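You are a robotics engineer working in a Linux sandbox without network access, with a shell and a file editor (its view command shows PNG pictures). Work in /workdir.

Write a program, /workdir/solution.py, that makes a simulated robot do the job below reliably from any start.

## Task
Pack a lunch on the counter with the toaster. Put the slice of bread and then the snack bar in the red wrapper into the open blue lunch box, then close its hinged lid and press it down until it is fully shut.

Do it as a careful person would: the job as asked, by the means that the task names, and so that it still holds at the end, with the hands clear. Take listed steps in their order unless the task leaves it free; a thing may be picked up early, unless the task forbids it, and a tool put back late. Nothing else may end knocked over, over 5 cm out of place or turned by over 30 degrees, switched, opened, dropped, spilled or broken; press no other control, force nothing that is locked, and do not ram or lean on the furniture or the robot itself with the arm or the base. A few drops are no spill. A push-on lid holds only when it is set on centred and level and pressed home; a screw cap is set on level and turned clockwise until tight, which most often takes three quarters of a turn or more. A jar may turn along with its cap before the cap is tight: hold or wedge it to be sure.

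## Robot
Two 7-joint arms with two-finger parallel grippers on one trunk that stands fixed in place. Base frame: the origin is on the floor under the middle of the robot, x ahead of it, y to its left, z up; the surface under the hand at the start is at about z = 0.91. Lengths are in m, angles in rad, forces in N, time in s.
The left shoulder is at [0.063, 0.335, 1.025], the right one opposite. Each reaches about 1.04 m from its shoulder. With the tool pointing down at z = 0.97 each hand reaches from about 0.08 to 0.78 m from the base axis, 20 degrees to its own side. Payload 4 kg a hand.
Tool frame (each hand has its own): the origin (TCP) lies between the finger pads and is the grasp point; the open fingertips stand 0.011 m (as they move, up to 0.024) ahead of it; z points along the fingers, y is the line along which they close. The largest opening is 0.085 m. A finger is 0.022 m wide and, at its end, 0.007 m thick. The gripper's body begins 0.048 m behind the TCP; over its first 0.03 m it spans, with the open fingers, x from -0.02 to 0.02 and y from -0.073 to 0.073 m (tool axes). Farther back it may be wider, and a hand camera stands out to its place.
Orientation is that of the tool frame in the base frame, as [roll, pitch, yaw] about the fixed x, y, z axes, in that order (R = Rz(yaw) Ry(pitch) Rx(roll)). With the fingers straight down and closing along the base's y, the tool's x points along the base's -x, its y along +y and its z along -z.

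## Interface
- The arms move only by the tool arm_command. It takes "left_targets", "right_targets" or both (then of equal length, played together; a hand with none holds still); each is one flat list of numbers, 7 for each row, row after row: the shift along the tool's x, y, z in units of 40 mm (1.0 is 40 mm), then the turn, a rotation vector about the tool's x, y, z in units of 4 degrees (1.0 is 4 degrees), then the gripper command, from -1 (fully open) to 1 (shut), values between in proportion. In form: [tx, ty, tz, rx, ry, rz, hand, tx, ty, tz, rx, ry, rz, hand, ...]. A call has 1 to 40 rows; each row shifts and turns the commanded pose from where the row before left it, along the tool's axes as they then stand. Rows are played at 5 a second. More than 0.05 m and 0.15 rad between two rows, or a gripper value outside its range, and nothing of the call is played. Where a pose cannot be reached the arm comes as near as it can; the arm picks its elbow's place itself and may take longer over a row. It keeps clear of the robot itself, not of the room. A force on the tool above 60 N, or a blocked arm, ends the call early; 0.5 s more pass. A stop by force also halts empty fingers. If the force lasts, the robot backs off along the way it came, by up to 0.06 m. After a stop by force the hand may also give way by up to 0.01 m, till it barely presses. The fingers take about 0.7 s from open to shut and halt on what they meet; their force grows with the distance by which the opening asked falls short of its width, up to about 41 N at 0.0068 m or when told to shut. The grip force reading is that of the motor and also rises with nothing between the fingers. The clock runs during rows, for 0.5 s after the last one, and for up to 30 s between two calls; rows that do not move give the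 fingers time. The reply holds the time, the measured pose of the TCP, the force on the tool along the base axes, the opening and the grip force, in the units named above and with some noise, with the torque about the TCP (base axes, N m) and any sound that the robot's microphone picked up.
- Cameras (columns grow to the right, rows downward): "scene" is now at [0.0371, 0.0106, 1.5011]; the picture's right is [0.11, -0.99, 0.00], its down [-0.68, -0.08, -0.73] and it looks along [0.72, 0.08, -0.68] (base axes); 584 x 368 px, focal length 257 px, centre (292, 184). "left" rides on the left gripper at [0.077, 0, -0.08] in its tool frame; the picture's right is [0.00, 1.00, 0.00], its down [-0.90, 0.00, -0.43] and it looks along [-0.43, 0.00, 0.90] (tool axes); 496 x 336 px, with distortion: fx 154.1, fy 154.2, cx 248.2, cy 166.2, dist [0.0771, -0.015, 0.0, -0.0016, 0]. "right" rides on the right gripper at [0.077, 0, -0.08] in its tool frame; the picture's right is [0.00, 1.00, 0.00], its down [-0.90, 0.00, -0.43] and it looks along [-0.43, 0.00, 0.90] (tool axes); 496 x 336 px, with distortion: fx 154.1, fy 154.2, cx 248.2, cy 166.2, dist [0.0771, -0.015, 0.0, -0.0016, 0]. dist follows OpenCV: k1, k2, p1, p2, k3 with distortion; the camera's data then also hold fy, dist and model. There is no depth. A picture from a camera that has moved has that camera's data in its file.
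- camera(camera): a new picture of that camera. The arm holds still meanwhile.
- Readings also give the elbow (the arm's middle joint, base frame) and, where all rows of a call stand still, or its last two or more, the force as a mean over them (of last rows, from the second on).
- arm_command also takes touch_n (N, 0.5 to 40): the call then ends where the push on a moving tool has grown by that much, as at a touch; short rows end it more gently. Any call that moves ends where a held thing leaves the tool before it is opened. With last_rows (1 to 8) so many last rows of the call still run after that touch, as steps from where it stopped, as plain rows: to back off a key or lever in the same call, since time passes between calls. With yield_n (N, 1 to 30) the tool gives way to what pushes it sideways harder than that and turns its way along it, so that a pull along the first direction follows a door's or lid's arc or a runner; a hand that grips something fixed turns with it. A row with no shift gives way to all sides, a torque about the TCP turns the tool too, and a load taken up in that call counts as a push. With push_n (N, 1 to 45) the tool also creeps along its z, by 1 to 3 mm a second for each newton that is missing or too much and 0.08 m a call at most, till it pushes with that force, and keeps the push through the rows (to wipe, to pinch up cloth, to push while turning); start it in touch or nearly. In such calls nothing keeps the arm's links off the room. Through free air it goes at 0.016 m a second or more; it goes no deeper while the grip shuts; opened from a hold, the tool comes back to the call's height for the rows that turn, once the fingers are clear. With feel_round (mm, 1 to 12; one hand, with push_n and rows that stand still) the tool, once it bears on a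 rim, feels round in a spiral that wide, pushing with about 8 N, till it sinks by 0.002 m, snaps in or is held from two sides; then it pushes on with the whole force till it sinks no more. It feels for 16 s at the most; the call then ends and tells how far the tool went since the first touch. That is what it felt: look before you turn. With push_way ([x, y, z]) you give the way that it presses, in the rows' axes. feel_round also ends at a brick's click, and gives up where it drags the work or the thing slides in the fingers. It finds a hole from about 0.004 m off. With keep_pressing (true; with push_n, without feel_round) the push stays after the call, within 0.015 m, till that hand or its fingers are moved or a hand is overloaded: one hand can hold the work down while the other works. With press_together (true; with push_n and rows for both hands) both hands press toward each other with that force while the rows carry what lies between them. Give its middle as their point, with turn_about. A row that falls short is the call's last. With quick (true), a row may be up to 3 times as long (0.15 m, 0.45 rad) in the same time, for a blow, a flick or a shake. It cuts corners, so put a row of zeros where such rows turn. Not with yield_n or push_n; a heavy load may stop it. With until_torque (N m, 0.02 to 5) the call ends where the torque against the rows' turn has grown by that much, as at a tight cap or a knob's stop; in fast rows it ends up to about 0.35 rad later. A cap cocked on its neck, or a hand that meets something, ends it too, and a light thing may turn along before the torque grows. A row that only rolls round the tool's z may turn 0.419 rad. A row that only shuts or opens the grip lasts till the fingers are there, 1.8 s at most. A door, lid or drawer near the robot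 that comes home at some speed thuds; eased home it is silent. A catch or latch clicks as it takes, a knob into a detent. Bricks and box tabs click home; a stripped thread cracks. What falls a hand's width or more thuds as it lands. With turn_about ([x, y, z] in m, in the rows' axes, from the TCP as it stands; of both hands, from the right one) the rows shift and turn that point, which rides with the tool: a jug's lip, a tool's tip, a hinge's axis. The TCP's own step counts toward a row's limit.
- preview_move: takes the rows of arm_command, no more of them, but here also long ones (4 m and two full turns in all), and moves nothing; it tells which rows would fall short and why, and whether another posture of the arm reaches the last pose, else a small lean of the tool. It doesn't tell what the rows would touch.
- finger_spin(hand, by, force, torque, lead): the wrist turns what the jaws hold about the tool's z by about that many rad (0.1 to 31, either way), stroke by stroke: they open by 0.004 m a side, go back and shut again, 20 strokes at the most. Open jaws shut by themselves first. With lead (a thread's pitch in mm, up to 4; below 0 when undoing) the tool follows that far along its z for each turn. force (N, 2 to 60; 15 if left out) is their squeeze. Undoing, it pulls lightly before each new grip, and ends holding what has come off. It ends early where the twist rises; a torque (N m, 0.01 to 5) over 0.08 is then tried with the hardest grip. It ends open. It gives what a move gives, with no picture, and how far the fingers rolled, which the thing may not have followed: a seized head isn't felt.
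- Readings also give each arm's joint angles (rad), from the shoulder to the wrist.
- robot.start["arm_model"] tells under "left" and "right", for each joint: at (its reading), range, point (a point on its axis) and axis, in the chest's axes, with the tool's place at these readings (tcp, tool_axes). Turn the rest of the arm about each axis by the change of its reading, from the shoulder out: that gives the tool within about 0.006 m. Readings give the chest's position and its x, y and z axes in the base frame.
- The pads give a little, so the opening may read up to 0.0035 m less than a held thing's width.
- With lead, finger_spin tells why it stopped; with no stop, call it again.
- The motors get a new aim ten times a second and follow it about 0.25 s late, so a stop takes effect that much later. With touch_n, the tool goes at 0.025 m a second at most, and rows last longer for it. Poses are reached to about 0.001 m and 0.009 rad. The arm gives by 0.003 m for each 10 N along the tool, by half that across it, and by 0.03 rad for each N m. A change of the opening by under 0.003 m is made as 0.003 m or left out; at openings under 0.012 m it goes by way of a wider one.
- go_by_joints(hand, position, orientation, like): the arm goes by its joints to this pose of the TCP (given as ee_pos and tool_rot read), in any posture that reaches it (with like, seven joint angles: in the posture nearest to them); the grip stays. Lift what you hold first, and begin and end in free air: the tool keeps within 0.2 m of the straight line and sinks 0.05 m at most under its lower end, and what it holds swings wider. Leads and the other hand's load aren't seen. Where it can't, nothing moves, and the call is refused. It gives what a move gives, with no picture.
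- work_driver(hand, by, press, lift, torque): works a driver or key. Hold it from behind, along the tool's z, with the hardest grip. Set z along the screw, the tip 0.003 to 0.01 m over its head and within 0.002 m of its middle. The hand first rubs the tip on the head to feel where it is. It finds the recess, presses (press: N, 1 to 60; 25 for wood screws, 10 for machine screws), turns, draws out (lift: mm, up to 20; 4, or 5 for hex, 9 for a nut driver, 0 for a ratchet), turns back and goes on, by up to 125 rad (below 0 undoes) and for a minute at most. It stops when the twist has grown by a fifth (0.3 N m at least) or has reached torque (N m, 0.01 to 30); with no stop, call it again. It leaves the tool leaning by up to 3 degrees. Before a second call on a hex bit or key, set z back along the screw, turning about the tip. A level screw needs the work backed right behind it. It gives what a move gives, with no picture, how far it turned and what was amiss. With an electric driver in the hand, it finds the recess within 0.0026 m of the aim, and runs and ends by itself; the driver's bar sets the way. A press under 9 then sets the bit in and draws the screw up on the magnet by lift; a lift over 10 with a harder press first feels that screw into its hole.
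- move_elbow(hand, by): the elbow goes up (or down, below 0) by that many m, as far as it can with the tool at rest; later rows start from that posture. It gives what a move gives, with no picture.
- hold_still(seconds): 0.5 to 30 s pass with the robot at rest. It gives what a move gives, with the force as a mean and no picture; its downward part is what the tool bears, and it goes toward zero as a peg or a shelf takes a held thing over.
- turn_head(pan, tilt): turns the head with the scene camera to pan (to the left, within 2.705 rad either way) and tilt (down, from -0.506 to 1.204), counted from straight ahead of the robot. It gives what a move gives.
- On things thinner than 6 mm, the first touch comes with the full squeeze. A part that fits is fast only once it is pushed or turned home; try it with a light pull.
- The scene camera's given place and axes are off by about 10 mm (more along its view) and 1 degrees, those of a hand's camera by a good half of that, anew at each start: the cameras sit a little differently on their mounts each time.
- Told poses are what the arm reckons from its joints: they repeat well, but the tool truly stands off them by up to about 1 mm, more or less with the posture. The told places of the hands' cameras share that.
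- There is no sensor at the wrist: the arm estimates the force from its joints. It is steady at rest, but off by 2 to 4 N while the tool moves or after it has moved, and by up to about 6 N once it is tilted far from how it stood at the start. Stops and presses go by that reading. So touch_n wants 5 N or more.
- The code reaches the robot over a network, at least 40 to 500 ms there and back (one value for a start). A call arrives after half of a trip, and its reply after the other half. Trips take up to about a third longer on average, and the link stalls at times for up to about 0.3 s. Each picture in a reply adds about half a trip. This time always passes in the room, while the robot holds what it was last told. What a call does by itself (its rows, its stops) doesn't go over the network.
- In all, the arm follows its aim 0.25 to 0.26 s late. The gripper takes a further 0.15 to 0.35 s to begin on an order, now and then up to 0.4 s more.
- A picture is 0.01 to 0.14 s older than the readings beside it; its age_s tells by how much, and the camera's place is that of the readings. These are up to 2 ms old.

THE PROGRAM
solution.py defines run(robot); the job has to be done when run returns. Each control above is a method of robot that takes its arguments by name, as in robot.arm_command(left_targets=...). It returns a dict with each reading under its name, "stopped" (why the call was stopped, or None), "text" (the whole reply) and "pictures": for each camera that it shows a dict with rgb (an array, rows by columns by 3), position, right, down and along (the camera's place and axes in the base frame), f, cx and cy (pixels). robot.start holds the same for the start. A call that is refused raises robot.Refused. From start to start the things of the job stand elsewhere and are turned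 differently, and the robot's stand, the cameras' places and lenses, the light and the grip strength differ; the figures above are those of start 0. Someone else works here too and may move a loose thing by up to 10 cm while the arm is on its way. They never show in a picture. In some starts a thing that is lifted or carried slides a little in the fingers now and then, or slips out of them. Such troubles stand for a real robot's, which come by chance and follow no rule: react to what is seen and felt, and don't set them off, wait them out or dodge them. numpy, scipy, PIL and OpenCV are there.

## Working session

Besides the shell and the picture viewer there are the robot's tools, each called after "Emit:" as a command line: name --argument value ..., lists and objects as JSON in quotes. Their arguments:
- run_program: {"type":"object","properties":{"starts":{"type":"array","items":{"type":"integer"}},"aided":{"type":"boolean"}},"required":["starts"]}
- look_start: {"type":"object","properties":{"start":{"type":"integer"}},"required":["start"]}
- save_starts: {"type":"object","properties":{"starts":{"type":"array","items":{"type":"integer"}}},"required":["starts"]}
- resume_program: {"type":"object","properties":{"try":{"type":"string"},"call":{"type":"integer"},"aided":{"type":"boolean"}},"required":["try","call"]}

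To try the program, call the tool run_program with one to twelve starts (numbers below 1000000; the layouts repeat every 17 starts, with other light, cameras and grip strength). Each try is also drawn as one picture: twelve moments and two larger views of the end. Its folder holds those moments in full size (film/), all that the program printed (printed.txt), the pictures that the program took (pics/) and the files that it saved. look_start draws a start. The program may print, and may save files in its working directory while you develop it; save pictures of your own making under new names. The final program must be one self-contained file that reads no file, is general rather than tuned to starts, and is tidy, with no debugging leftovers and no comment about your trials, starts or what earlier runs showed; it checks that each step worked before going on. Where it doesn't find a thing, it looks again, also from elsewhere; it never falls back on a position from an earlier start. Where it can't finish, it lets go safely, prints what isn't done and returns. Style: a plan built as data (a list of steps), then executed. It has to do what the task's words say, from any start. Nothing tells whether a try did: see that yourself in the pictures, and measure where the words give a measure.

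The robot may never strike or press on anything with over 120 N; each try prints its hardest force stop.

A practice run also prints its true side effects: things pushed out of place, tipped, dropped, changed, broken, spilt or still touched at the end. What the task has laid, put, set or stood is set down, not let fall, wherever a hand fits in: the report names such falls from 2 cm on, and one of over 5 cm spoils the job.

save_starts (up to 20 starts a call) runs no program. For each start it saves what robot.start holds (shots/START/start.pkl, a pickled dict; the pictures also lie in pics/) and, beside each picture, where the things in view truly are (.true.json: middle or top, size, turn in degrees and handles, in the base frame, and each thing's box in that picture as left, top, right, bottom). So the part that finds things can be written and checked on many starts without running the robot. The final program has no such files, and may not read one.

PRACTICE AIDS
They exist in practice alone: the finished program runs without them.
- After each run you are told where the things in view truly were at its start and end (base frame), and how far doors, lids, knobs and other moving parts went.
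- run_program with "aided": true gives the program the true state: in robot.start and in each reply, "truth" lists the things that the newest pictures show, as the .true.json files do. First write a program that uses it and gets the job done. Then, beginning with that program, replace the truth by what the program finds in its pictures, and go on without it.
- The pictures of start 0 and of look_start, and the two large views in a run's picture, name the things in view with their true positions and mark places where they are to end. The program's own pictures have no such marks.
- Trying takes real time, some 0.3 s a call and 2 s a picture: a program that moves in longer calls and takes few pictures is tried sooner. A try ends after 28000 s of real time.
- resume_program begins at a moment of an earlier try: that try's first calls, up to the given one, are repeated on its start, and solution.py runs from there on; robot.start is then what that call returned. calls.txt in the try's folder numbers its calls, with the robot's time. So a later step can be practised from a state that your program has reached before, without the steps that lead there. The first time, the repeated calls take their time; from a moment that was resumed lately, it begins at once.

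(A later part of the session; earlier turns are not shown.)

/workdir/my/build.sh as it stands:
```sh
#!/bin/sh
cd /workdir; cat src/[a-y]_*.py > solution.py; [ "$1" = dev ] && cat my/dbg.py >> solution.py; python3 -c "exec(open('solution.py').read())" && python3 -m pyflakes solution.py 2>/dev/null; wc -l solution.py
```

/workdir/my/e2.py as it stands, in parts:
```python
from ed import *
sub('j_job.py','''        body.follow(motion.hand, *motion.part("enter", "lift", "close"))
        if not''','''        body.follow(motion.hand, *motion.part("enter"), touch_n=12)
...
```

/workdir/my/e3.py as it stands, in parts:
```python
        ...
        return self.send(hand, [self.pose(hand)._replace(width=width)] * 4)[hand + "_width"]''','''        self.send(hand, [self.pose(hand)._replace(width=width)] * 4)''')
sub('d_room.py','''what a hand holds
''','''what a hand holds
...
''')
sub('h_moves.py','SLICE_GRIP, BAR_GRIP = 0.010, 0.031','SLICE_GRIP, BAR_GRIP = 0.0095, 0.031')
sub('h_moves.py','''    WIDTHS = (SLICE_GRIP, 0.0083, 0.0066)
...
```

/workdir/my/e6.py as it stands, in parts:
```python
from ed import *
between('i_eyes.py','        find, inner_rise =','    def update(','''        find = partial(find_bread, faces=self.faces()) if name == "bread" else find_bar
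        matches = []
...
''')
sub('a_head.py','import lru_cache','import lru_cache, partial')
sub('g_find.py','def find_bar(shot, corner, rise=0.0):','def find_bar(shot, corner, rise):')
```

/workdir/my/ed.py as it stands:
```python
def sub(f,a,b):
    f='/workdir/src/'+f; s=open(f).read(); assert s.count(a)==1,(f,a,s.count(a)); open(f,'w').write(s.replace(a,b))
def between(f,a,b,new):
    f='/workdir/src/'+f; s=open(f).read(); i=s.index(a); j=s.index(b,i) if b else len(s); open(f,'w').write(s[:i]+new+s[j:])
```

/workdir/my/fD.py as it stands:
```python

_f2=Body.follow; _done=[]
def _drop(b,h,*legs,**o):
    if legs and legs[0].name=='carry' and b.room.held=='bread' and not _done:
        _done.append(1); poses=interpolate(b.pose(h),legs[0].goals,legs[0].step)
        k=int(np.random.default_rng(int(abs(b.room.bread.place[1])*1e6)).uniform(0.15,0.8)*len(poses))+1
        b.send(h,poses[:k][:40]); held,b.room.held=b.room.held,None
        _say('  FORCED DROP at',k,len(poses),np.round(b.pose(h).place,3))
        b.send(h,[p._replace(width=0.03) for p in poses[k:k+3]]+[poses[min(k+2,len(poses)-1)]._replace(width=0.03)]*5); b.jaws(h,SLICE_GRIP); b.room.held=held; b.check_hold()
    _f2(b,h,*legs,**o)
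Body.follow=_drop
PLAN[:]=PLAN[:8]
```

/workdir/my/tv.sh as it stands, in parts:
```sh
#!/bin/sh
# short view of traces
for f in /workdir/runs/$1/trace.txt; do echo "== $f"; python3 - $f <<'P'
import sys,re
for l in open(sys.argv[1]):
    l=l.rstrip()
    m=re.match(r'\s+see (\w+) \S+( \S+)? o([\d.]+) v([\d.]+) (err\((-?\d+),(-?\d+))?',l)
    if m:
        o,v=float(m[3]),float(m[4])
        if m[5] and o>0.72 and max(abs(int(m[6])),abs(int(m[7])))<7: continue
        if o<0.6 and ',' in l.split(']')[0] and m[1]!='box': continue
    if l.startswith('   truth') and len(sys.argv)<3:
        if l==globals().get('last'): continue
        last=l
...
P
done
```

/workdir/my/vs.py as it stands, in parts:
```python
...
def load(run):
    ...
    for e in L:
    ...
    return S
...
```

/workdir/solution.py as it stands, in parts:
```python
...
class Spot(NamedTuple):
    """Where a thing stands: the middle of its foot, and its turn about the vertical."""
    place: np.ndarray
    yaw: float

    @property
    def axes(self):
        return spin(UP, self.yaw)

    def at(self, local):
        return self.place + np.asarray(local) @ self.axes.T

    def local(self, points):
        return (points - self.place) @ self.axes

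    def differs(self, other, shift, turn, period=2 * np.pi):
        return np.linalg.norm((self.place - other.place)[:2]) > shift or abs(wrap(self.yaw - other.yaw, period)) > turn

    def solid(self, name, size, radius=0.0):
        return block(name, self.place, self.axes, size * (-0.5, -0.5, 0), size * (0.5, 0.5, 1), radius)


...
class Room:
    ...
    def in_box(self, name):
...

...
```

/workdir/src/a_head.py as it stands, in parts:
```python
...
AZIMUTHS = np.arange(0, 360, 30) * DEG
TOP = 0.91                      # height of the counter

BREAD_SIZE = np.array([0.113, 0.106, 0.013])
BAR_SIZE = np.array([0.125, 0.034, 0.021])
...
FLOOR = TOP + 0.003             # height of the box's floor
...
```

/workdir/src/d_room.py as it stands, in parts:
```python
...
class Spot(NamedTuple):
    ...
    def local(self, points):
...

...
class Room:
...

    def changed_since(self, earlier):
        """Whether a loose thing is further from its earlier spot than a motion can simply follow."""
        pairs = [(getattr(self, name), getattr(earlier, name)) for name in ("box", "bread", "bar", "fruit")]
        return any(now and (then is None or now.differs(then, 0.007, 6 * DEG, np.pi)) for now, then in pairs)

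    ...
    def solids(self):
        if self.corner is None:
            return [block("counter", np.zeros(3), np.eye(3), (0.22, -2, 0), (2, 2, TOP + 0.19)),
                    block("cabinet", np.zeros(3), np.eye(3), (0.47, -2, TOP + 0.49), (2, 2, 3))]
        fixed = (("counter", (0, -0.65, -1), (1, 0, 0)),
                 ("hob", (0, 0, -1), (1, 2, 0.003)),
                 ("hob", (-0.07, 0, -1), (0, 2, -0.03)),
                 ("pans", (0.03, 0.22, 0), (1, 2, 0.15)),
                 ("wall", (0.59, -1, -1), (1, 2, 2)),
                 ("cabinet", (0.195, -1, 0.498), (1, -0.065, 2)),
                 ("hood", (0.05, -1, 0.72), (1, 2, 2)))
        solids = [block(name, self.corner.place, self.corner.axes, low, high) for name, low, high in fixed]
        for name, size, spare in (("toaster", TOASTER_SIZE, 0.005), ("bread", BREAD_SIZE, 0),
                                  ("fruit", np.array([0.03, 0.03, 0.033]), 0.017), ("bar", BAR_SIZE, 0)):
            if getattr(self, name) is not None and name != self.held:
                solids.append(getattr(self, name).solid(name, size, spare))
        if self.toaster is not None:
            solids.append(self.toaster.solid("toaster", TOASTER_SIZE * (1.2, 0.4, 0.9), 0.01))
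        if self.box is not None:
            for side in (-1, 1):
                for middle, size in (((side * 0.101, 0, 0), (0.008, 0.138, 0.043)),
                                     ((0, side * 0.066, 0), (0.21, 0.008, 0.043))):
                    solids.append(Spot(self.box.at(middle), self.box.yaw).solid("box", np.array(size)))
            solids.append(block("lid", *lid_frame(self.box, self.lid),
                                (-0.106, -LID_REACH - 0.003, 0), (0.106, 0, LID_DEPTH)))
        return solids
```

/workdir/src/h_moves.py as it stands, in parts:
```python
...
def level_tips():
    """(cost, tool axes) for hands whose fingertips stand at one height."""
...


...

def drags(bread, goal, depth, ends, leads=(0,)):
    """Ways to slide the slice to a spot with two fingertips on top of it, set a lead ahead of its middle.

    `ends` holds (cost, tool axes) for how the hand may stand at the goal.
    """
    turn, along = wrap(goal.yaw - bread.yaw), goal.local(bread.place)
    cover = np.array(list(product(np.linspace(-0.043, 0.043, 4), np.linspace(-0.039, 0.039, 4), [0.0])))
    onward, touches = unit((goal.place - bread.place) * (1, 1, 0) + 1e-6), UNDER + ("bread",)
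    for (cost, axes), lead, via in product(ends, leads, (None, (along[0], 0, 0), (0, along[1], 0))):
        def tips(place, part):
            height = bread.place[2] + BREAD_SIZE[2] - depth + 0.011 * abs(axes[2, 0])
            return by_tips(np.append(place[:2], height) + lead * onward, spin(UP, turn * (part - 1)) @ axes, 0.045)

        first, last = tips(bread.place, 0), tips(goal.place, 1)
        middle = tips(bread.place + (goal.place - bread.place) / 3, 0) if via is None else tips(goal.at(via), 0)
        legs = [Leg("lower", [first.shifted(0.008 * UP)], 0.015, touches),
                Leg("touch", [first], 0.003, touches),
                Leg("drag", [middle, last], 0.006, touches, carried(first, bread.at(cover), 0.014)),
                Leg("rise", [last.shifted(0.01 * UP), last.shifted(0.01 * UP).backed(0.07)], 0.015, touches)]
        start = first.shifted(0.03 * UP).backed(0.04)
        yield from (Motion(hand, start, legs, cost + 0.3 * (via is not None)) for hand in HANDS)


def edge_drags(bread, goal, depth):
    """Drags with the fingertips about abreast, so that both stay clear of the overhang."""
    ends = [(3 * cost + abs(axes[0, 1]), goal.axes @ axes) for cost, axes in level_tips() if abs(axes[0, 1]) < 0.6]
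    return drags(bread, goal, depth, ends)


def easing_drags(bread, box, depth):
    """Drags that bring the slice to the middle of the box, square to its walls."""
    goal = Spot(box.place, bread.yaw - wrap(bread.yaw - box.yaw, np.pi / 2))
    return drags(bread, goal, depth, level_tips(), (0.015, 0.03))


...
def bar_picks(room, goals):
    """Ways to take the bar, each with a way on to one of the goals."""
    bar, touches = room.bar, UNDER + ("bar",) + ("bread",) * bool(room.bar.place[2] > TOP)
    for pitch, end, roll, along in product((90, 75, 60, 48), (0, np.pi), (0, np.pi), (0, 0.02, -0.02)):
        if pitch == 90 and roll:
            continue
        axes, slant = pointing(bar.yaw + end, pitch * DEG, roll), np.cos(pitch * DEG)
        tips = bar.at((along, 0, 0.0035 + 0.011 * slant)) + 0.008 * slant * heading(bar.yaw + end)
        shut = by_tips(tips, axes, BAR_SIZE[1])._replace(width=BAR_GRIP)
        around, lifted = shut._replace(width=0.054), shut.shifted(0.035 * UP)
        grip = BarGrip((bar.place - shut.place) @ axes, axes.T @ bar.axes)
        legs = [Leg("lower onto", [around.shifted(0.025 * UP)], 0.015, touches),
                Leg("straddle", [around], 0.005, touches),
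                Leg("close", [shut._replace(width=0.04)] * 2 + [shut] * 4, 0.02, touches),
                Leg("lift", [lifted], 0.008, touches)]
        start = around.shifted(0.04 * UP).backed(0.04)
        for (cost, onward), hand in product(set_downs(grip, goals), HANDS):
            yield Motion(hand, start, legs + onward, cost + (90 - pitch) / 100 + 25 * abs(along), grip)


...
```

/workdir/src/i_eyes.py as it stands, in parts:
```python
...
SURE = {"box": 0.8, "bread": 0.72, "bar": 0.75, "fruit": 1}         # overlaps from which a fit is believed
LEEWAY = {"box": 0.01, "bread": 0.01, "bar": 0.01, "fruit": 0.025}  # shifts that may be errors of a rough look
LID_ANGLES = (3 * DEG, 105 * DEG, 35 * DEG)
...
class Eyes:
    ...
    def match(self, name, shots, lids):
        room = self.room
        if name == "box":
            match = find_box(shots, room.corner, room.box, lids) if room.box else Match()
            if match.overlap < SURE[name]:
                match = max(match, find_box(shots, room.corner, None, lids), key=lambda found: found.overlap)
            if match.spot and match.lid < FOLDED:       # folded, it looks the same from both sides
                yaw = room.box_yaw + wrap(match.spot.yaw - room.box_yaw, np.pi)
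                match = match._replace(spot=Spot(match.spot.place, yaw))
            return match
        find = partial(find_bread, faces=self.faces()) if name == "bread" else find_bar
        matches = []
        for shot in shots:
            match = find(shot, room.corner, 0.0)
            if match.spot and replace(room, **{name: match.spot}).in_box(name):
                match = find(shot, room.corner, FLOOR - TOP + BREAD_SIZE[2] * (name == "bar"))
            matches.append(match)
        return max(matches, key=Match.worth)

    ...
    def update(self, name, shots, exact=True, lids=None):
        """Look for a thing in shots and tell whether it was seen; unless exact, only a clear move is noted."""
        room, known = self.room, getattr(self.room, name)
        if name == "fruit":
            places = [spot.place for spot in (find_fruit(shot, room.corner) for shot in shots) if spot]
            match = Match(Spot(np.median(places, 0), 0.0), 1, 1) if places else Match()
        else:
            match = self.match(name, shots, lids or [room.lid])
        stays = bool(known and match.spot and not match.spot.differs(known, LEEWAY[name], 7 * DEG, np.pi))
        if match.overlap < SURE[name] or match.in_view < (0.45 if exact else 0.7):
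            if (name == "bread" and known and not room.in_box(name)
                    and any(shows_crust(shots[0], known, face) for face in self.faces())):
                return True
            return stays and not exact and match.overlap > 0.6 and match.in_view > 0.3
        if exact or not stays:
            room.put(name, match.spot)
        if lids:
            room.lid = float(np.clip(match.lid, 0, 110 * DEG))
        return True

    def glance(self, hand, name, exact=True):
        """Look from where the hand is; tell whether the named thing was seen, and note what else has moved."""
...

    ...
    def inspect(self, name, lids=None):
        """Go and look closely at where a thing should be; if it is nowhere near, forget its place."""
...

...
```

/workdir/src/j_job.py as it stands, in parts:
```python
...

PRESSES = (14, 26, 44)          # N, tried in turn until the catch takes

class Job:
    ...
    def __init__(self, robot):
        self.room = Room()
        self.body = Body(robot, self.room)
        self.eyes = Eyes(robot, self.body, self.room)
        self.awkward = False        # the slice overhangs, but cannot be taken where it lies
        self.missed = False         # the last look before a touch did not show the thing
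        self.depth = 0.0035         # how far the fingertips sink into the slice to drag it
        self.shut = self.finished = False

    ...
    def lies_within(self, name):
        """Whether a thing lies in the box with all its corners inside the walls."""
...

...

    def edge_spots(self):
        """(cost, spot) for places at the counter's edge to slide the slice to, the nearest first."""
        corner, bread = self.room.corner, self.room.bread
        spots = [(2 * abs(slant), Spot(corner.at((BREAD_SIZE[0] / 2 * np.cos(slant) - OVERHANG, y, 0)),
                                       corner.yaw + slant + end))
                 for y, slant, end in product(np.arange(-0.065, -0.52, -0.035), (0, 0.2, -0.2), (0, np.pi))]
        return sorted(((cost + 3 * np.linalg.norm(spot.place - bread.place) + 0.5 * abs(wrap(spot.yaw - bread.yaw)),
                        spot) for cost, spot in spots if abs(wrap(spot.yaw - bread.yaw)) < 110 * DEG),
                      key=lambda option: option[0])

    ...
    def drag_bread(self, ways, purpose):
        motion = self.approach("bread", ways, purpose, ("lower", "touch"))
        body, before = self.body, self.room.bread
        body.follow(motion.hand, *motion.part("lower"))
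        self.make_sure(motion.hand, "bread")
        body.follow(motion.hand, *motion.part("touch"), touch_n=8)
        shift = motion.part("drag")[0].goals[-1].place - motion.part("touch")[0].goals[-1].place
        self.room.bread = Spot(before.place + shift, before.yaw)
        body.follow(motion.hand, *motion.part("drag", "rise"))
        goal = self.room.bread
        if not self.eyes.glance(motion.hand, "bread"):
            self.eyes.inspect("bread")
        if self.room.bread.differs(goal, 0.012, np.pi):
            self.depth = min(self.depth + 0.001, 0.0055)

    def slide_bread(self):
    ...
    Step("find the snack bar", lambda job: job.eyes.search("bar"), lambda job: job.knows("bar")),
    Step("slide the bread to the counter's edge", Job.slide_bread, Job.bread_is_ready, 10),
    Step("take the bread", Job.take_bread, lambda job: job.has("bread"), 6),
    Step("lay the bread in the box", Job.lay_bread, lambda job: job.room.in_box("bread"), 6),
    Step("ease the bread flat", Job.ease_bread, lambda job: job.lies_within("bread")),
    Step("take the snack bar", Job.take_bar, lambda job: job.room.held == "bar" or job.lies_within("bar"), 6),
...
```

```bash
cd /workdir/my && cp g_find.bak ../src/g_find.py && python3 - <<'E'
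import pickle
R=pickle.load(open('a.pkl','rb'))
for tum in (0,1): print([(r[0][4:],r[1],int(r[3]),round(r[4],2),round(r[5],2),round(r[6]*1000)) for r in R if r[2]==tum and 0.3<r[4]<0.72])
print([(r[0][4:],r[1]) for r in R if r[2] and r[3] and r[4]==0])
E
./tv.sh '034_start[02]' | grep -v 'see ba\|see box\|slice' | cut -c1-130 | tail -62
```

```text
[('start0', 87, 0, 0.68, 0.56, 3)]
[('start141', 155, 0, 0.7, 0.56, 2), ('start141', 161, 0, 0.71, 1.0, 6), ('start141', 163, 0, 0.7, 1.0, 1), ('start141', 287, 0, 0.72, 1.0, 3), ('start0', 123, 0, 0.67, 0.53, 4), ('start0', 126, 0, 0.58, 0.5, 7), ('start0', 136, 0, 0.71, 0.5, 407), ('start3', 186, 0, 0.68, 0.81, 9), ('start3', 233, 1, 0.69, 1.0, 3), ('start3', 245, 1, 0.66, 1.0, 3), ('start3', 262, 1, 0.7, 1.0, 3), ('start3', 278, 1, 0.69, 1.0, 3), ('start3', 286, 1, 0.71, 1.0, 2), ('start3', 318, 1, 0.64, 1.0, 300), ('start3', 354, 1, 0.72, 1.0, 2), ('start3', 360, 1, 0.71, 1.0, 3)]
[('start1', 103), ('start1', 113), ('start1', 121), ('start1', 130), ('start1', 136), ('start1', 145), ('start3', 312), ('start3', 315), ('start3', 327), ('start3', 340), ('start3', 342), ('start3', 356)]
#98 t208 slide the bread to the counter's edge
  plan slide the bread to the edge: r c1.1 az-0 p75 [0.538 0.    1.012]  0s
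    see bread [110] o0.00 v0.00
  SETBACK the bread is no longer seen where it was
  #111 back_off r [0.546 0.    0.952] [0.   0.   0.07]
#111 t248 slide the bread to the counter's edge
  plan slide the bread to the edge: r c0.5 az-1 p75 [0.536 0.    1.012]  0s
    see bread [116] o0.00 v0.00
   truth box[0.712,0.015,0.932]180.0/0 bread[0.36,0.055,0.916]/0.923 bar[0.352,-0.134,0.921]90.0/0 lid 105.0
#121 t283 take the bread
  SETBACK there is no clear way to take the bread
#121 t283 slide the bread to the counter's edge
  plan slide the bread to the edge: r c0.1 az173 p90 [0.356 0.056 1.012]  0s
    see bread [123] o0.67 v0.53 err(-4,1 yaw172)
    see bread [126] o0.58 v0.50 err(-7,1 yaw-92)
  SETBACK the bread is no longer seen where it was
  #127 back_off r [0.356 0.055 0.95 ] [0.   0.   0.07]
#127 t319 slide the bread to the counter's edge
  plan slide the bread to the edge: r c0.0 az173 p90 [0.356 0.056 1.012]  0s
    see bread [129] o0.00 v0.00
    see bread [132] o0.00 v0.00
    see bread [136] o0.71 v0.50 err(188,361 yaw-93)
   truth box[0.712,0.015,0.932]180.0/0 bread[0.355,0.059,0.916]/0.923 bar[0.352,-0.134,0.921]90.0/0 lid 105.0
#137 t355 take the bread
  plan take the bread: r c2.5 az3 p45 [0.282 0.066 0.955] [-1.57  0.12  0.  ] 2s
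    see bread [143] o0.72 v0.75 err(-8,-0 yaw176)
   truth box[0.712,0.015,0.932]180.0/0 bread[0.389,0.055,0.965]/1.021 bar[0.352,-0.134,0.921]90.0/0 lid 105.0
#156 t393 lay the bread in the box
   truth box[0.712,0.015,0.932]180.0/0 bread[0.744,0.013,0.921]/0.927 bar[0.352,-0.134,0.921]90.0/0 lid 105.0
== /workdir/runs/034_start2/trace.txt
#0 t0 look over the counter
   truth box[0.672,0.028,0.931]41.0/0 bread[0.419,0.149,0.917]/0.923 bar[0.376,-0.009,0.921]-72.0/0 lid 105.0
#35 t69 slide the bread to the counter's edge
  plan slide the bread to the edge: r c0.8 az109 p90 [0.42  0.148 1.012]  0s
   truth box[0.672,0.028,0.931]41.0/0 bread[0.347,0.144,0.916]/0.923 bar[0.376,-0.009,0.921]-72.0/0 lid 105.0
#59 t151 take the bread
  plan take the bread: r c5.5 az17 p45 [0.281 0.122 0.955] [-1.57  0.12 -0.01] 6s
    see bread [66] o0.85 v1.00 err(-7,2 yaw10)
   truth box[0.672,0.028,0.931]41.0/0 bread[0.386,0.148,0.963]/1.019 bar[0.376,-0.009,0.921]-72.0/0 lid 105.0
#79 t195 lay the bread in the box
  FORCED DROP at 30 43 [ 0.562 -0.017  1.203]
  #83 t205 arm_command stop=None ['heard: thud'] g0.0099/0.0 g0.0099/0.1 g0.0099/0.2 g0.0099/0.1 g0.0055/0.1 g0.0055/0.0 g0.0055/0
  SETBACK the bread slipped out of the fingers
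   truth box[0.672,0.028,0.932]41.0/0 bread[0.681,0.017,0.923]/0.954 bar[0.376,-0.009,0.921]-72.0/0 lid 105.0
#99 t228 find the bread
    see bread [103] o0.00 v0.00
#114 t266 ease the bread flat
  plan ease the bread flat: r c2.4 az36 p62 [0.646 0.01  1.013]  1s
    see bread [129] o0.89 v0.53 err(11,-4 yaw18)
  plan ease the bread flat: r c1.3 az37 p62 [0.656 0.003 1.013]  1s
  plan ease the bread flat: r c1.9 az36 p62 [0.646 0.01  1.013]  1s
    see bread [135] o0.88 v0.56 err(11,-4 yaw19)
  plan ease the bread flat: r c1.3 az37 p62 [0.656 0.003 1.013]  1s
    see bread [138] o0.88 v0.75 err(11,-4 yaw18)
    see bread [141] o0.00 v0.00
  SETBACK the bread is no longer seen where it was
  #142 back_off r [0.671 0.015 0.955] [-0.    0.    0.07]
#142 t328 ease the bread flat
  plan ease the bread flat: r c1.2 az37 p62 [0.656 0.004 1.013]  1s
    see bread [144] o0.88 v0.75 err(11,-4 yaw17)
    see bread [147] o0.00 v0.00
   truth box[0.672,0.028,0.932]41.0/0 bread[0.666,0.03,0.921]/0.927 bar[0.376,-0.009,0.921]-72.0/0 lid 105.0
```

```bash
cd /workdir/my && cat > e8.py <<'E'
from ed import *
sub('i_eyes.py','''        if match.overlap < SURE[name] or match.in_view''','''        boxed_slice = name == "bread" and replace(room, bread=match.spot).in_box(name)
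        if match.overlap < (LIKELY if boxed_slice else SURE[name]) or match.in_view''')
sub('i_eyes.py','match.overlap > 0.6 and','match.overlap > LIKELY and')
sub('i_eyes.py','''LEEWAY =''','''LIKELY = 0.6                    # an overlap that will do where the thing is expected
LEEWAY =''')
sub('h_moves.py','def drags(bread, goal, depth, ends, leads=(0,)):','def drags(bread, goal, depth, ends, leads, cover):')
sub('h_moves.py','''    `ends` holds (cost, tool axes) for how the hand may stand at the goal.
''','''    `ends` holds (cost, tool axes) for how the hand may stand at the goal, `cover` the points
    of the slice that have to stay clear of other things.
''')
sub('h_moves.py','''    cover = np.array(list(product(np.linspace(-0.043, 0.043, 4), np.linspace(-0.039, 0.039, 4), [0.0])))
''','')
sub('h_moves.py','''    return drags(bread, goal, depth, ends)
''','''    cover = list(product(np.linspace(-0.043, 0.043, 4), np.linspace(-0.039, 0.039, 4), [0.0]))
    return drags(bread, goal, depth, ends, (0,), cover)
''')
sub('h_moves.py','level_tips(), (0.015, 0.03))','level_tips(), (0.015, 0.03), [(0, 0, 0)])')
sub('j_job.py','''PRESSES = ''','''DEPTHS = (-0.0045, -0.0005, 0.0035, 0.0045, 0.0055)     # of the fingertips in the slice, tried in turn until it follows
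PRESSES = ''')
sub('j_job.py','''        self.depth = 0.0035         # how far the fingertips sink into the slice to drag it
''','''        self.idle_drags = Counter()     # those that the slice did not follow, before and after a fall
''')
sub('j_job.py','''    def edge_spots(self):''','''    @property
    def depth(self):
        """How far the fingertips sink into the slice to drag it; after a fall it may lie on top of something."""
        depths = DEPTHS if self.room.tumbled else DEPTHS[2:]
        return depths[min(self.idle_drags[self.room.tumbled], len(depths) - 1)]

    def edge_spots(self):''')
sub('j_job.py','''        if self.room.bread.differs(goal, 0.012, np.pi):
            self.depth = min(self.depth + 0.001, 0.0055)
''','''        self.idle_drags[self.room.tumbled] += self.room.bread.differs(goal, 0.012, np.pi)
''')
sub('j_job.py','Job.bread_is_ready, 10)','Job.bread_is_ready, 16)')
sub('j_job.py','job.lies_within("bread")),','job.lies_within("bread"), 8),')
E
python3 e8.py; ./build.sh dev; cat fD.py >> ../solution.py
```

```text
1917 solution.py
```

Emit:
run_program --starts '[3,4,8]' --aided true

```text
start 3: the program ran to its end; ended at 802 s after 287 calls; force stops 0; side effects: bread is folded, crumpled or torn; picture: runs/035_start3/film.png
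truly, at the start (base frame, m): slice of bread middle [0.386, 0.1, 0.917]; lunch box middle [0.578, 0.032, 0.931], turned 74.0 degrees; snack bar middle [0.317, -0.034, 0.921], turned 72.0 degrees; lunch box lid middle [0.471, 0.063, 1.02], turned to 105.0 degrees (shut 0.0, open 105.0); lime middle [0.4, -0.23, 0.933], turned -90.0 degrees; toaster cancel button middle [0.525, -0.22, 0.948], slid to -0.0 (shut 0.0, open 0.002); toaster browning dial middle [0.521, -0.28, 0.948], turned to 100.0 degrees (shut 0.0, open 250.0); toaster lever middle [0.631, -0.25, 1.036], slid to -0.0 (shut 0.0, open 0.076); range oven dial middle [0.282, 0.25, 0.857], turned to 0.0 degrees (shut 0.0, open 260.0); toaster middle [0.662, -0.25, 1.005], turned -90.0 degrees; range front right knob middle [0.282, 0.354, 0.857], turned to 180.0 degrees (shut 180.0, open 0.0)
truly, at the end (base frame, m): slice of bread middle [0.59, 0.068, 0.921]; lunch box middle [0.578, 0.032, 0.932], turned 74.0 degrees; snack bar middle [0.317, -0.034, 0.921], turned 72.0 degrees; lunch box lid middle [0.471, 0.063, 1.02], turned to 105.0 degrees (shut 0.0, open 105.0); toaster cancel button middle [0.525, -0.22, 0.948], slid to -0.0 (shut 0.0, open 0.002); toaster lever middle [0.631, -0.25, 1.036], slid to -0.0 (shut 0.0, open 0.076); toaster middle [0.662, -0.25, 1.005], turned -90.0 degrees; toaster cord middle [0.826, -0.082, 0.937]; toaster browning dial middle [0.521, -0.28, 0.948], turned to 100.0 degrees (shut 0.0, open 250.0); lime middle [0.4, -0.23, 0.933], turned -90.0 degrees; top stove counter drawer middle [0.524, -0.14, 0.778], slid to 0.0 (shut 0.0, open 0.475); saucepan lid middle [0.45, 0.671, 1.035], turned -90.0 degrees; toaster plug middle [0.885, 0.0, 1.08], turned -90.0 degrees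; sponge middle [0.36, 0.83, 0.926]; range front left knob middle [0.282, 0.665, 0.857], turned to 180.0 degrees (shut 180.0, open 0.0); saucepan middle [0.45, 0.587, 0.969], turned -90.0 degrees
truly, parts that move: lunch box lid turns from 0 (shut) to 105 (open) degrees: 105 at the start, 105 to 105 on the way, 105 at the end; toaster cancel button slides from 0 (shut) to 2 (open) mm: -0 at the start, -0 to -0 on the way, -0 at the end; toaster browning dial turns from 0 (shut) to 250 (open) degrees: 100 at the start, 100 to 100 on the way, 100 at the end; toaster lever slides from 0 (shut) to 76 (open) mm: -0 at the start, -0 to -0 on the way, -0 at the end; range oven dial turns from 0 (shut) to 260 (open) degrees: 0 at the start, 0 to 0 on the way, 0 at the end; range front right knob turns from 180 (shut) to 0 (open) degrees: 180 at the start, 180 to 180 on the way, 180 at the end; range back right knob turns from 180 (shut) to 0 (open) degrees: 180 at the start, 180 to 180 on the way, 180 at the end; range back left knob turns from 180 (shut) to 0 (open) degrees: 180 at the start, 180 to 180 on the way, 180 at the end
Setback at 'lay the bread in the box': the bread slipped out of the fingers
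Setback at 'slide the bread to the counter's edge': the bread is no longer seen where it was
Setback at 'slide the bread to the counter's edge': the bread is no longer seen where it was
Setback at 'slide the bread to the counter's edge': the bread is no longer seen where it was
Setback at 'slide the bread to the counter's edge': the bread is no longer seen where it was
Done: the bread and the snack bar are in the lunch box, and its lid is shut.

start 4: the program ran to its end; ended at 472 s after 193 calls; force stops 0; side effects: none; picture: runs/035_start4/film.png
truly, at the start (base frame, m): slice of bread middle [0.433, 0.163, 0.917]; lunch box middle [0.662, 0.027, 0.931], turned -64.0 degrees; snack bar middle [0.372, -0.015, 0.921], turned 123.0 degrees; lunch box lid middle [0.762, 0.076, 1.02], turned to 105.0 degrees (shut 0.0, open 105.0); lime middle [0.45, -0.27, 0.933], turned -90.0 degrees; toaster cancel button middle [0.575, -0.17, 0.948], slid to -0.0 (shut 0.0, open 0.002); range oven dial middle [0.332, 0.3, 0.857], turned to 0.0 degrees (shut 0.0, open 260.0); toaster browning dial middle [0.571, -0.23, 0.948], turned to 100.0 degrees (shut 0.0, open 250.0); toaster lever middle [0.681, -0.2, 1.036], slid to -0.0 (shut 0.0, open 0.076); range front right knob middle [0.332, 0.404, 0.857], turned to 180.0 degrees (shut 180.0, open 0.0); toaster middle [0.712, -0.2, 1.005], turned -90.0 degrees
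truly, at the end (base frame, m): slice of bread middle [0.675, 0.001, 0.921]; lunch box middle [0.662, 0.027, 0.932], turned -64.0 degrees; snack bar middle [0.372, -0.015, 0.921], turned 123.0 degrees; lunch box lid middle [0.762, 0.076, 1.02], turned to 105.0 degrees (shut 0.0, open 105.0); toaster lever middle [0.681, -0.2, 1.036], slid to -0.0 (shut 0.0, open 0.076); toaster cord middle [0.876, -0.032, 0.937]; toaster middle [0.712, -0.2, 1.005], turned -90.0 degrees; toaster plug middle [0.935, 0.05, 1.08], turned -90.0 degrees; top stove counter drawer middle [0.574, -0.09, 0.778], slid to 0.0 (shut 0.0, open 0.475); toaster browning dial middle [0.571, -0.23, 0.948], turned to 100.0 degrees (shut 0.0, open 250.0); lime middle [0.45, -0.27, 0.933], turned -90.0 degrees; range oven dial middle [0.332, 0.3, 0.857], turned to 0.0 degrees (shut 0.0, open 260.0); second stove counter drawer middle [0.574, -0.09, 0.635], slid to 0.0 (shut 0.0, open 0.475)
truly, parts that move: lunch box lid turns from 0 (shut) to 105 (open) degrees: 105 at the start, 105 to 105 on the way, 105 at the end; toaster cancel button slides from 0 (shut) to 2 (open) mm: -0 at the start, -0 to -0 on the way, -0 at the end; range oven dial turns from 0 (shut) to 260 (open) degrees: 0 at the start, 0 to 0 on the way, 0 at the end; toaster browning dial turns from 0 (shut) to 250 (open) degrees: 100 at the start, 100 to 100 on the way, 100 at the end; toaster lever slides from 0 (shut) to 76 (open) mm: -0 at the start, -0 to -0 on the way, -0 at the end; range front right knob turns from 180 (shut) to 0 (open) degrees: 180 at the start, 180 to 180 on the way, 180 at the end; range back right knob turns from 180 (shut) to 0 (open) degrees: 180 at the start, 180 to 180 on the way, 180 at the end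; range back left knob turns from 180 (shut) to 0 (open) degrees: 180 at the start, 180 to 180 on the way, 180 at the end
Setback at 'lay the bread in the box': the bread slipped out of the fingers
Done: the bread and the snack bar are in the lunch box, and its lid is shut.

start 8: the program ran to its end; ended at 402 s after 188 calls; force stops 0; side effects: none; picture: runs/035_start8/film.png
truly, at the start (base frame, m): slice of bread middle [0.35, 0.164, 0.917]; lunch box middle [0.631, 0.107, 0.931], turned 43.0 degrees; snack bar middle [0.391, -0.266, 0.921], turned -174.0 degrees; lunch box lid middle [0.554, 0.188, 1.02], turned to 105.0 degrees (shut 0.0, open 105.0); lime middle [0.4, -0.167, 0.933], turned -90.0 degrees; toaster cancel button middle [0.525, -0.17, 0.948], slid to -0.0 (shut 0.0, open 0.002); toaster browning dial middle [0.521, -0.23, 0.948], turned to 100.0 degrees (shut 0.0, open 250.0); toaster lever middle [0.631, -0.2, 1.036], slid to -0.0 (shut 0.0, open 0.076); toaster middle [0.662, -0.2, 1.005], turned -90.0 degrees; range oven dial middle [0.282, 0.3, 0.857], turned to 0.0 degrees (shut 0.0, open 260.0); range front right knob middle [0.282, 0.404, 0.857], turned to 180.0 degrees (shut 180.0, open 0.0)
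truly, at the end (base frame, m): slice of bread middle [0.655, 0.128, 0.921]; lunch box middle [0.631, 0.107, 0.932], turned 43.0 degrees; snack bar middle [0.391, -0.266, 0.921], turned -174.0 degrees; lunch box lid middle [0.554, 0.188, 1.02], turned to 105.0 degrees (shut 0.0, open 105.0); toaster cord middle [0.826, -0.032, 0.937]; toaster plug middle [0.885, 0.05, 1.08], turned -90.0 degrees; toaster lever middle [0.631, -0.2, 1.036], slid to -0.0 (shut 0.0, open 0.076); toaster middle [0.662, -0.2, 1.005], turned -90.0 degrees; toaster browning dial middle [0.521, -0.23, 0.948], turned to 100.0 degrees (shut 0.0, open 250.0); top stove counter drawer middle [0.524, -0.09, 0.778], slid to 0.0 (shut 0.0, open 0.475); saucepan middle [0.45, 0.637, 0.969], turned -90.0 degrees; range back left knob middle [0.282, 0.611, 0.857], turned to 180.0 degrees (shut 180.0, open 0.0); lime middle [0.4, -0.167, 0.933], turned -90.0 degrees; range back right knob middle [0.282, 0.507, 0.857], turned to 180.0 degrees (shut 180.0, open 0.0)
truly, parts that move: lunch box lid turns from 0 (shut) to 105 (open) degrees: 105 at the start, 105 to 105 on the way, 105 at the end; toaster cancel button slides from 0 (shut) to 2 (open) mm: -0 at the start, -0 to -0 on the way, -0 at the end; toaster browning dial turns from 0 (shut) to 250 (open) degrees: 100 at the start, 100 to 100 on the way, 100 at the end; toaster lever slides from 0 (shut) to 76 (open) mm: -0 at the start, -0 to -0 on the way, -0 at the end; range oven dial turns from 0 (shut) to 260 (open) degrees: 0 at the start, 0 to 0 on the way, 0 at the end; range front right knob turns from 180 (shut) to 0 (open) degrees: 180 at the start, 180 to 180 on the way, 180 at the end; range back right knob turns from 180 (shut) to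 0 (open) degrees: 180 at the start, 180 to 180 on the way, 180 at the end; range back left knob turns from 180 (shut) to 0 (open) degrees: 180 at the start, 180 to 180 on the way, 180 at the end
Setback at 'lay the bread in the box': the bread slipped out of the fingers
Done: the bread and the snack bar are in the lunch box, and its lid is shut.
```

```bash
cd /workdir/my; ./tv.sh '035_start3' | grep -v 'see ba\|see box\|slice' | cut -c1-150 | sed -n '9,60p'; grep touch_n ../runs/035_start3/trace.txt
```

```text
   truth box[0.578,0.032,0.931]74.0/0 bread[0.338,0.096,0.966]/1.02 bar[0.317,-0.034,0.921]72.0/0 lid 105.0
#76 t190 lay the bread in the box
  FORCED DROP at 21 37 [0.482 0.244 1.156]
  #80 t198 arm_command stop=None ['heard: thud'] g0.0087/0.0 g0.0087/0.0 g0.0087/0.1 g0.0087/0.0 g0.0055/0.1 g0.0055/0.0 g0.0055/0.1 g0.0055/0.1 g0.00
  SETBACK the bread slipped out of the fingers
   truth box[0.578,0.032,0.931]74.0/0 bread[0.608,0.289,0.921]/0.936 bar[0.317,-0.034,0.921]72.0/0 lid 105.0
#96 t221 find the bread
    see bread [105] o0.00 v0.00
    see bread [110] o0.00 v0.00
    see bread [113] o0.00 v0.00
#123 t286 slide the bread to the counter's edge
  plan slide the bread to the edge: l c1.3 az-169 p90 [0.611 0.287 1.02 ]  0s
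    see bread [141] o0.00 v0.00
  SETBACK the bread is no longer seen where it was
  #142 back_off l [0.608 0.286 0.957] [ 0.015 -0.028  0.062]
#142 t351 slide the bread to the counter's edge
  plan slide the bread to the edge: l c0.7 az-169 p90 [0.608 0.286 1.02 ]  0s
    see bread [147] o0.00 v0.00
    see bread [153] o0.00 v0.00
    see bread [157] o0.00 v0.00
    see bread [160] o0.75 v1.00 err(8,-2 yaw-165)
#160 t410 slide the bread to the counter's edge
  plan slide the bread to the edge: l c0.9 az-165 p90 [0.616 0.287 1.016]  0s
    see bread [168] o0.00 v0.00
  SETBACK the bread is no longer seen where it was
  #169 back_off l [0.608 0.287 0.954] [ 0.016 -0.028  0.064]
#169 t442 slide the bread to the counter's edge
  plan slide the bread to the edge: l c0.7 az-169 p90 [0.609 0.286 1.016]  0s
    see bread [174] o0.00 v0.00
    see bread [180] o0.00 v0.00
    see bread [184] o0.00 v0.00
    see bread [187] o0.00 v0.00
   truth box[0.578,0.032,0.931]74.0/0 bread[0.569,0.265,0.919]/0.925 bar[0.317,-0.034,0.921]72.0/0 lid 105.0
#190 t508 slide the bread to the counter's edge
  plan slide the bread to the edge: l c0.9 az165 p90 [0.573 0.265 1.012]  0s
    see bread [195] o0.00 v0.00
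    see bread [198] o0.79 v0.50 err(-83,-138 yaw88)
  SETBACK the bread is no longer seen where it was
   truth box[0.578,0.032,0.931]74.0/0 bread[0.57,0.265,0.919]/0.925 bar[0.317,-0.034,0.921]72.0/0 lid 105.0
  #199 back_off l [0.572 0.265 0.95 ] [-0.     0.     0.071]
#199 t541 slide the bread to the counter's edge
  plan slide the bread to the edge: l c0.7 az165 p90 [0.573 0.265 1.012]  0s
    see bread [204] o0.00 v0.00
  #206 t577 arm_command stop=None ['heard: rip, rip']
   truth box[0.578,0.032,0.932]74.0/0 bread[0.312,0.105,0.916]/0.923 bar[0.317,-0.034,0.921]72.0/0 lid 105.0
#210 t586 slide the bread to the counter's edge
  plan slide the bread to the edge: l c0.2 az165 p90 [0.309 0.106 1.011]  0s
    see bread [212] o0.72 v0.56 err(-4,1 yaw165)
    see bread [215] o0.00 v0.00
  SETBACK the bread is no longer seen where it was
  #216 back_off l [0.308 0.107 0.948] [ 0.001 -0.001  0.071]
#216 t624 slide the bread to the counter's edge
  #51 {'touch_n': 8} [0.386  0.0982 0.9424] [ 0.5 -0.8  1.3]
  #65 {'touch_n': 12} [0.2725 0.0997 0.911 ] [-3.  -1.7  1.6]
  #148 {'touch_n': 8} [0.6079 0.2856 0.9498] [-0.1 -2.2 -3. ]
  #175 {'touch_n': 8} [0.6081 0.2849 0.9464] [ 0.1 -3.2 -1. ]
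  #205 {'touch_n': 8} [0.5666 0.2631 0.9427] [ 1.  -3.8  1.9]
  #222 {'touch_n': 8} [0.309  0.1061 0.9412] [-0.4  1.6  0.9]
  #255 {'touch_n': 12} [0.2755 0.0989 0.9123] [-2.7 -2.3  0.8]
```

```bash
cd /workdir/my && cat > e9.py <<'E'
from ed import *
sub('i_eyes.py','''            if match.spot and replace(room, **{name: match.spot}).in_box(name):
                match = find(shot, room.corner, FLOOR - TOP + BREAD_SIZE[2] * (name == "bar"))
            matches.append(match)
''','''            rise = match.spot and replace(room, **{name: match.spot}).rise(name)
            matches.append(find(shot, room.corner, rise) if rise else match)
''')
sub('d_room.py','''    def changed_since(''','''    def rise(self, name):
        """How far above the counter the surface lies on which a thing rests."""
        if self.in_box(name):
            return FLOOR - TOP + BREAD_SIZE[2] * (name == "bar")
        return HOB_RISE * (self.corner.local(getattr(self, name).place)[1] > 0)

    def changed_since(''')
sub('d_room.py','(1, 2, 0.003)),','(1, 2, HOB_RISE)),')
sub('a_head.py','''of the counter
''','''of the counter
HOB_RISE = 0.003                # of the hob beside it
''')
sub('h_moves.py','("bread",) * bool(room.bar.place[2] > TOP)','("bread",) * bool(room.in_box("bar"))')
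sub('j_job.py','''        goal = self.room.bread
        if not self.eyes.glance(motion.hand, "bread"):
            self.eyes.inspect("bread")
        self.idle_drags[self.room.tumbled] += self.room.bread.differs(goal, 0.012, np.pi)
''','''        goal = self.room.bread
        if not self.eyes.glance(motion.hand, "bread"):
            self.eyes.inspect("bread")
        if self.room.bread.differs(goal, max(0.01, 0.6 * np.linalg.norm(shift)), np.pi):
            self.idle_drags[self.room.tumbled] += 1
''')
E
python3 e9.py; ./build.sh dev; cat fD.py >> ../solution.py
```

```text
1924 solution.py
```

Emit:
run_program --starts '[3,10]' --aided true

```text
start 3: the program ran to its end; ended at 741 s after 270 calls; force stops 0; side effects: none; picture: runs/036_start3/film.png
truly, at the start (base frame, m): slice of bread middle [0.386, 0.1, 0.917]; lunch box middle [0.578, 0.032, 0.931], turned 74.0 degrees; snack bar middle [0.317, -0.034, 0.921], turned 72.0 degrees; lunch box lid middle [0.471, 0.063, 1.02], turned to 105.0 degrees (shut 0.0, open 105.0); lime middle [0.4, -0.23, 0.933], turned -90.0 degrees; toaster cancel button middle [0.525, -0.22, 0.948], slid to -0.0 (shut 0.0, open 0.002); toaster browning dial middle [0.521, -0.28, 0.948], turned to 100.0 degrees (shut 0.0, open 250.0); toaster lever middle [0.631, -0.25, 1.036], slid to -0.0 (shut 0.0, open 0.076); range oven dial middle [0.282, 0.25, 0.857], turned to 0.0 degrees (shut 0.0, open 260.0); toaster middle [0.662, -0.25, 1.005], turned -90.0 degrees; range front right knob middle [0.282, 0.354, 0.857], turned to 180.0 degrees (shut 180.0, open 0.0)
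truly, at the end (base frame, m): slice of bread middle [0.584, 0.063, 0.921]; lunch box middle [0.578, 0.032, 0.932], turned 74.0 degrees; snack bar middle [0.317, -0.034, 0.921], turned 72.0 degrees; lunch box lid middle [0.471, 0.063, 1.02], turned to 105.0 degrees (shut 0.0, open 105.0); toaster cancel button middle [0.525, -0.22, 0.948], slid to -0.0 (shut 0.0, open 0.002); toaster cord middle [0.826, -0.082, 0.937]; toaster lever middle [0.631, -0.25, 1.036], slid to -0.0 (shut 0.0, open 0.076); toaster middle [0.662, -0.25, 1.005], turned -90.0 degrees; top stove counter drawer middle [0.524, -0.14, 0.778], slid to 0.0 (shut 0.0, open 0.475); toaster plug middle [0.885, 0.0, 1.08], turned -90.0 degrees; saucepan lid middle [0.45, 0.671, 1.035], turned -90.0 degrees; sponge middle [0.36, 0.83, 0.926]; toaster browning dial middle [0.521, -0.28, 0.948], turned to 100.0 degrees (shut 0.0, open 250.0); range front left knob middle [0.282, 0.665, 0.857], turned to 180.0 degrees (shut 180.0, open 0.0); lime middle [0.4, -0.23, 0.933], turned -90.0 degrees; saucepan middle [0.45, 0.587, 0.969], turned -90.0 degrees
truly, parts that move: lunch box lid turns from 0 (shut) to 105 (open) degrees: 105 at the start, 105 to 105 on the way, 105 at the end; toaster cancel button slides from 0 (shut) to 2 (open) mm: -0 at the start, -0 to -0 on the way, -0 at the end; toaster browning dial turns from 0 (shut) to 250 (open) degrees: 100 at the start, 100 to 100 on the way, 100 at the end; toaster lever slides from 0 (shut) to 76 (open) mm: -0 at the start, -0 to -0 on the way, -0 at the end; range oven dial turns from 0 (shut) to 260 (open) degrees: 0 at the start, 0 to 0 on the way, 0 at the end; range front right knob turns from 180 (shut) to 0 (open) degrees: 180 at the start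, 180 to 180 on the way, 180 at the end; range back right knob turns from 180 (shut) to 0 (open) degrees: 180 at the start, 180 to 180 on the way, 180 at the end; range back left knob turns from 180 (shut) to 0 (open) degrees: 180 at the start, 180 to 180 on the way, 180 at the end
Setback at 'lay the bread in the box': the bread slipped out of the fingers
Setback at 'slide the bread to the counter's edge': the bread is no longer seen where it was
Setback at 'slide the bread to the counter's edge': the bread is no longer seen where it was
Done: the bread and the snack bar are in the lunch box, and its lid is shut.

start 10: the program ran to its end; ended at 424 s after 182 calls; force stops 0; side effects: bread is folded, crumpled or torn; bread was dropped, not set down; slice of bread was let fall 15 cm into its place; picture: runs/036_start10/film.png
truly, at the start (base frame, m): slice of bread middle [0.457, 0.063, 0.917]; lunch box middle [0.637, 0.087, 0.931], turned 112.0 degrees; snack bar middle [0.34, -0.083, 0.921], turned -156.0 degrees; lunch box lid middle [0.533, 0.045, 1.02], turned to 105.0 degrees (shut 0.0, open 105.0); lime middle [0.455, -0.22, 0.933], turned -90.0 degrees; toaster cancel button middle [0.525, -0.17, 0.948], slid to -0.0 (shut 0.0, open 0.002); toaster browning dial middle [0.521, -0.23, 0.948], turned to 100.0 degrees (shut 0.0, open 250.0); toaster lever middle [0.631, -0.2, 1.036], slid to -0.0 (shut 0.0, open 0.076); toaster middle [0.662, -0.2, 1.005], turned -90.0 degrees; range oven dial middle [0.282, 0.3, 0.857], turned to 0.0 degrees (shut 0.0, open 260.0); range front right knob middle [0.282, 0.404, 0.857], turned to 180.0 degrees (shut 180.0, open 0.0)
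truly, at the end (base frame, m): slice of bread middle [0.522, 0.164, 0.936]; lunch box middle [0.637, 0.087, 0.932], turned 112.0 degrees; snack bar middle [0.34, -0.083, 0.921], turned -156.0 degrees; lunch box lid middle [0.533, 0.045, 1.02], turned to 105.0 degrees (shut 0.0, open 105.0); saucepan middle [0.45, 0.637, 0.969], turned -90.0 degrees; range back left knob middle [0.282, 0.611, 0.857], turned to 180.0 degrees (shut 180.0, open 0.0); range back right knob middle [0.282, 0.507, 0.857], turned to 180.0 degrees (shut 180.0, open 0.0)
truly, parts that move: lunch box lid turns from 0 (shut) to 105 (open) degrees: 105 at the start, 105 to 105 on the way, 105 at the end; toaster cancel button slides from 0 (shut) to 2 (open) mm: -0 at the start, -0 to -0 on the way, -0 at the end; toaster browning dial turns from 0 (shut) to 250 (open) degrees: 100 at the start, 100 to 100 on the way, 100 at the end; toaster lever slides from 0 (shut) to 76 (open) mm: -0 at the start, -0 to -0 on the way, -0 at the end; range oven dial turns from 0 (shut) to 260 (open) degrees: 0 at the start, 0 to 0 on the way, 0 at the end; range front right knob turns from 180 (shut) to 0 (open) degrees: 180 at the start, 180 to 180 on the way, 180 at the end; range back right knob turns from 180 (shut) to 0 (open) degrees: 180 at the start, 180 to 180 on the way, 180 at the end; range back left knob turns from 180 (shut) to 0 (open) degrees: 180 at the start, 180 to 180 on the way, 180 at the end
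Setback at 'lay the bread in the box': the bread slipped out of the fingers
Setback at 'find the bread': the bread was not found
Setback at 'find the bread': the bread was not found
Setback at 'slide the bread to the counter's edge': there is no clear way to slide the bread to the edge
Setback at 'slide the bread to the counter's edge': there is no clear way to slide the bread to the edge
Setback at 'slide the bread to the counter's edge': there is no clear way to slide the bread to the edge
Setback at 'slide the bread to the counter's edge': there is no clear way to slide the bread to the edge
Setback at 'slide the bread to the counter's edge': there is no clear way to slide the bread to the edge
Setback at 'slide the bread to the counter's edge': there is no clear way to slide the bread to the edge
Setback at 'slide the bread to the counter's edge': there is no clear way to slide the bread to the edge
Setback at 'slide the bread to the counter's edge': there is no clear way to slide the bread to the edge
Setback at 'slide the bread to the counter's edge': there is no clear way to slide the bread to the edge
Setback at 'slide the bread to the counter's edge': there is no clear way to slide the bread to the edge
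Setback at 'slide the bread to the counter's edge': there is no clear way to slide the bread to the edge
Setback at 'slide the bread to the counter's edge': there is no clear way to slide the bread to the edge
Setback at 'slide the bread to the counter's edge': there is no clear way to slide the bread to the edge
Setback at 'slide the bread to the counter's edge': there is no clear way to slide the bread to the edge
Setback at 'slide the bread to the counter's edge': there is no clear way to slide the bread to the edge
Not done: slide the bread to the counter's edge; take the bread; lay the bread in the box; ease the bread flat
```

```bash
cd /workdir/my && grep -n "FORCED\|rip\|truth" ../runs/036_start10/trace.txt | cut -c1-150 | head -8; ./build.sh dev; tail -5 ../solution.py
```

```text
6:   truth box[0.637,0.087,0.931]112.0/0 bread[0.457,0.063,0.917]/0.923 bar[0.34,-0.083,0.921]-156.0/0 lid 105.0
17:   truth box[0.637,0.087,0.931]112.0/0 bread[0.302,0.075,0.916]/0.923 bar[0.34,-0.083,0.921]-156.0/0 lid 105.0
27:   truth box[0.637,0.087,0.931]112.0/0 bread[0.338,0.074,0.967]/1.022 bar[0.34,-0.083,0.921]-156.0/0 lid 105.0
31:  FORCED DROP at 22 40 [0.499 0.192 1.167]
34:   truth box[0.637,0.087,0.932]112.0/0 bread[0.522,0.164,0.936]/0.994 bar[0.34,-0.083,0.921]-156.0/0 lid 105.0
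45:   truth box[0.637,0.087,0.932]112.0/0 bread[0.522,0.164,0.936]/0.994 bar[0.34,-0.083,0.921]-156.0/0 lid 105.0
55:   truth box[0.637,0.087,0.932]112.0/0 bread[0.522,0.164,0.936]/0.994 bar[0.34,-0.083,0.921]-156.0/0 lid 105.0
63:   truth box[0.637,0.087,0.932]112.0/0 bread[0.522,0.164,0.936]/0.994 bar[0.34,-0.083,0.921]-156.0/0 lid 105.0
1924 solution.py
                _say(f'      {leg.name} #{b.robot.n} slice',*[np.int32(np.round(x)) for x in c],'w',b.reading[h+'_width'],b.reading[h+'_grasp_force'])
            if g is not None and b.room.held=='bar' and 'snack bar' in _T:
                _say(f'      {leg.name} #{b.robot.n} bar off',np.round(((np.array(_T['snack bar']['centre'])-p.place)@p.axes-g.place-g.axes[:,2]*0.0105)*1000),_T['snack bar']['tilt'])
Body.follow=_follow
```

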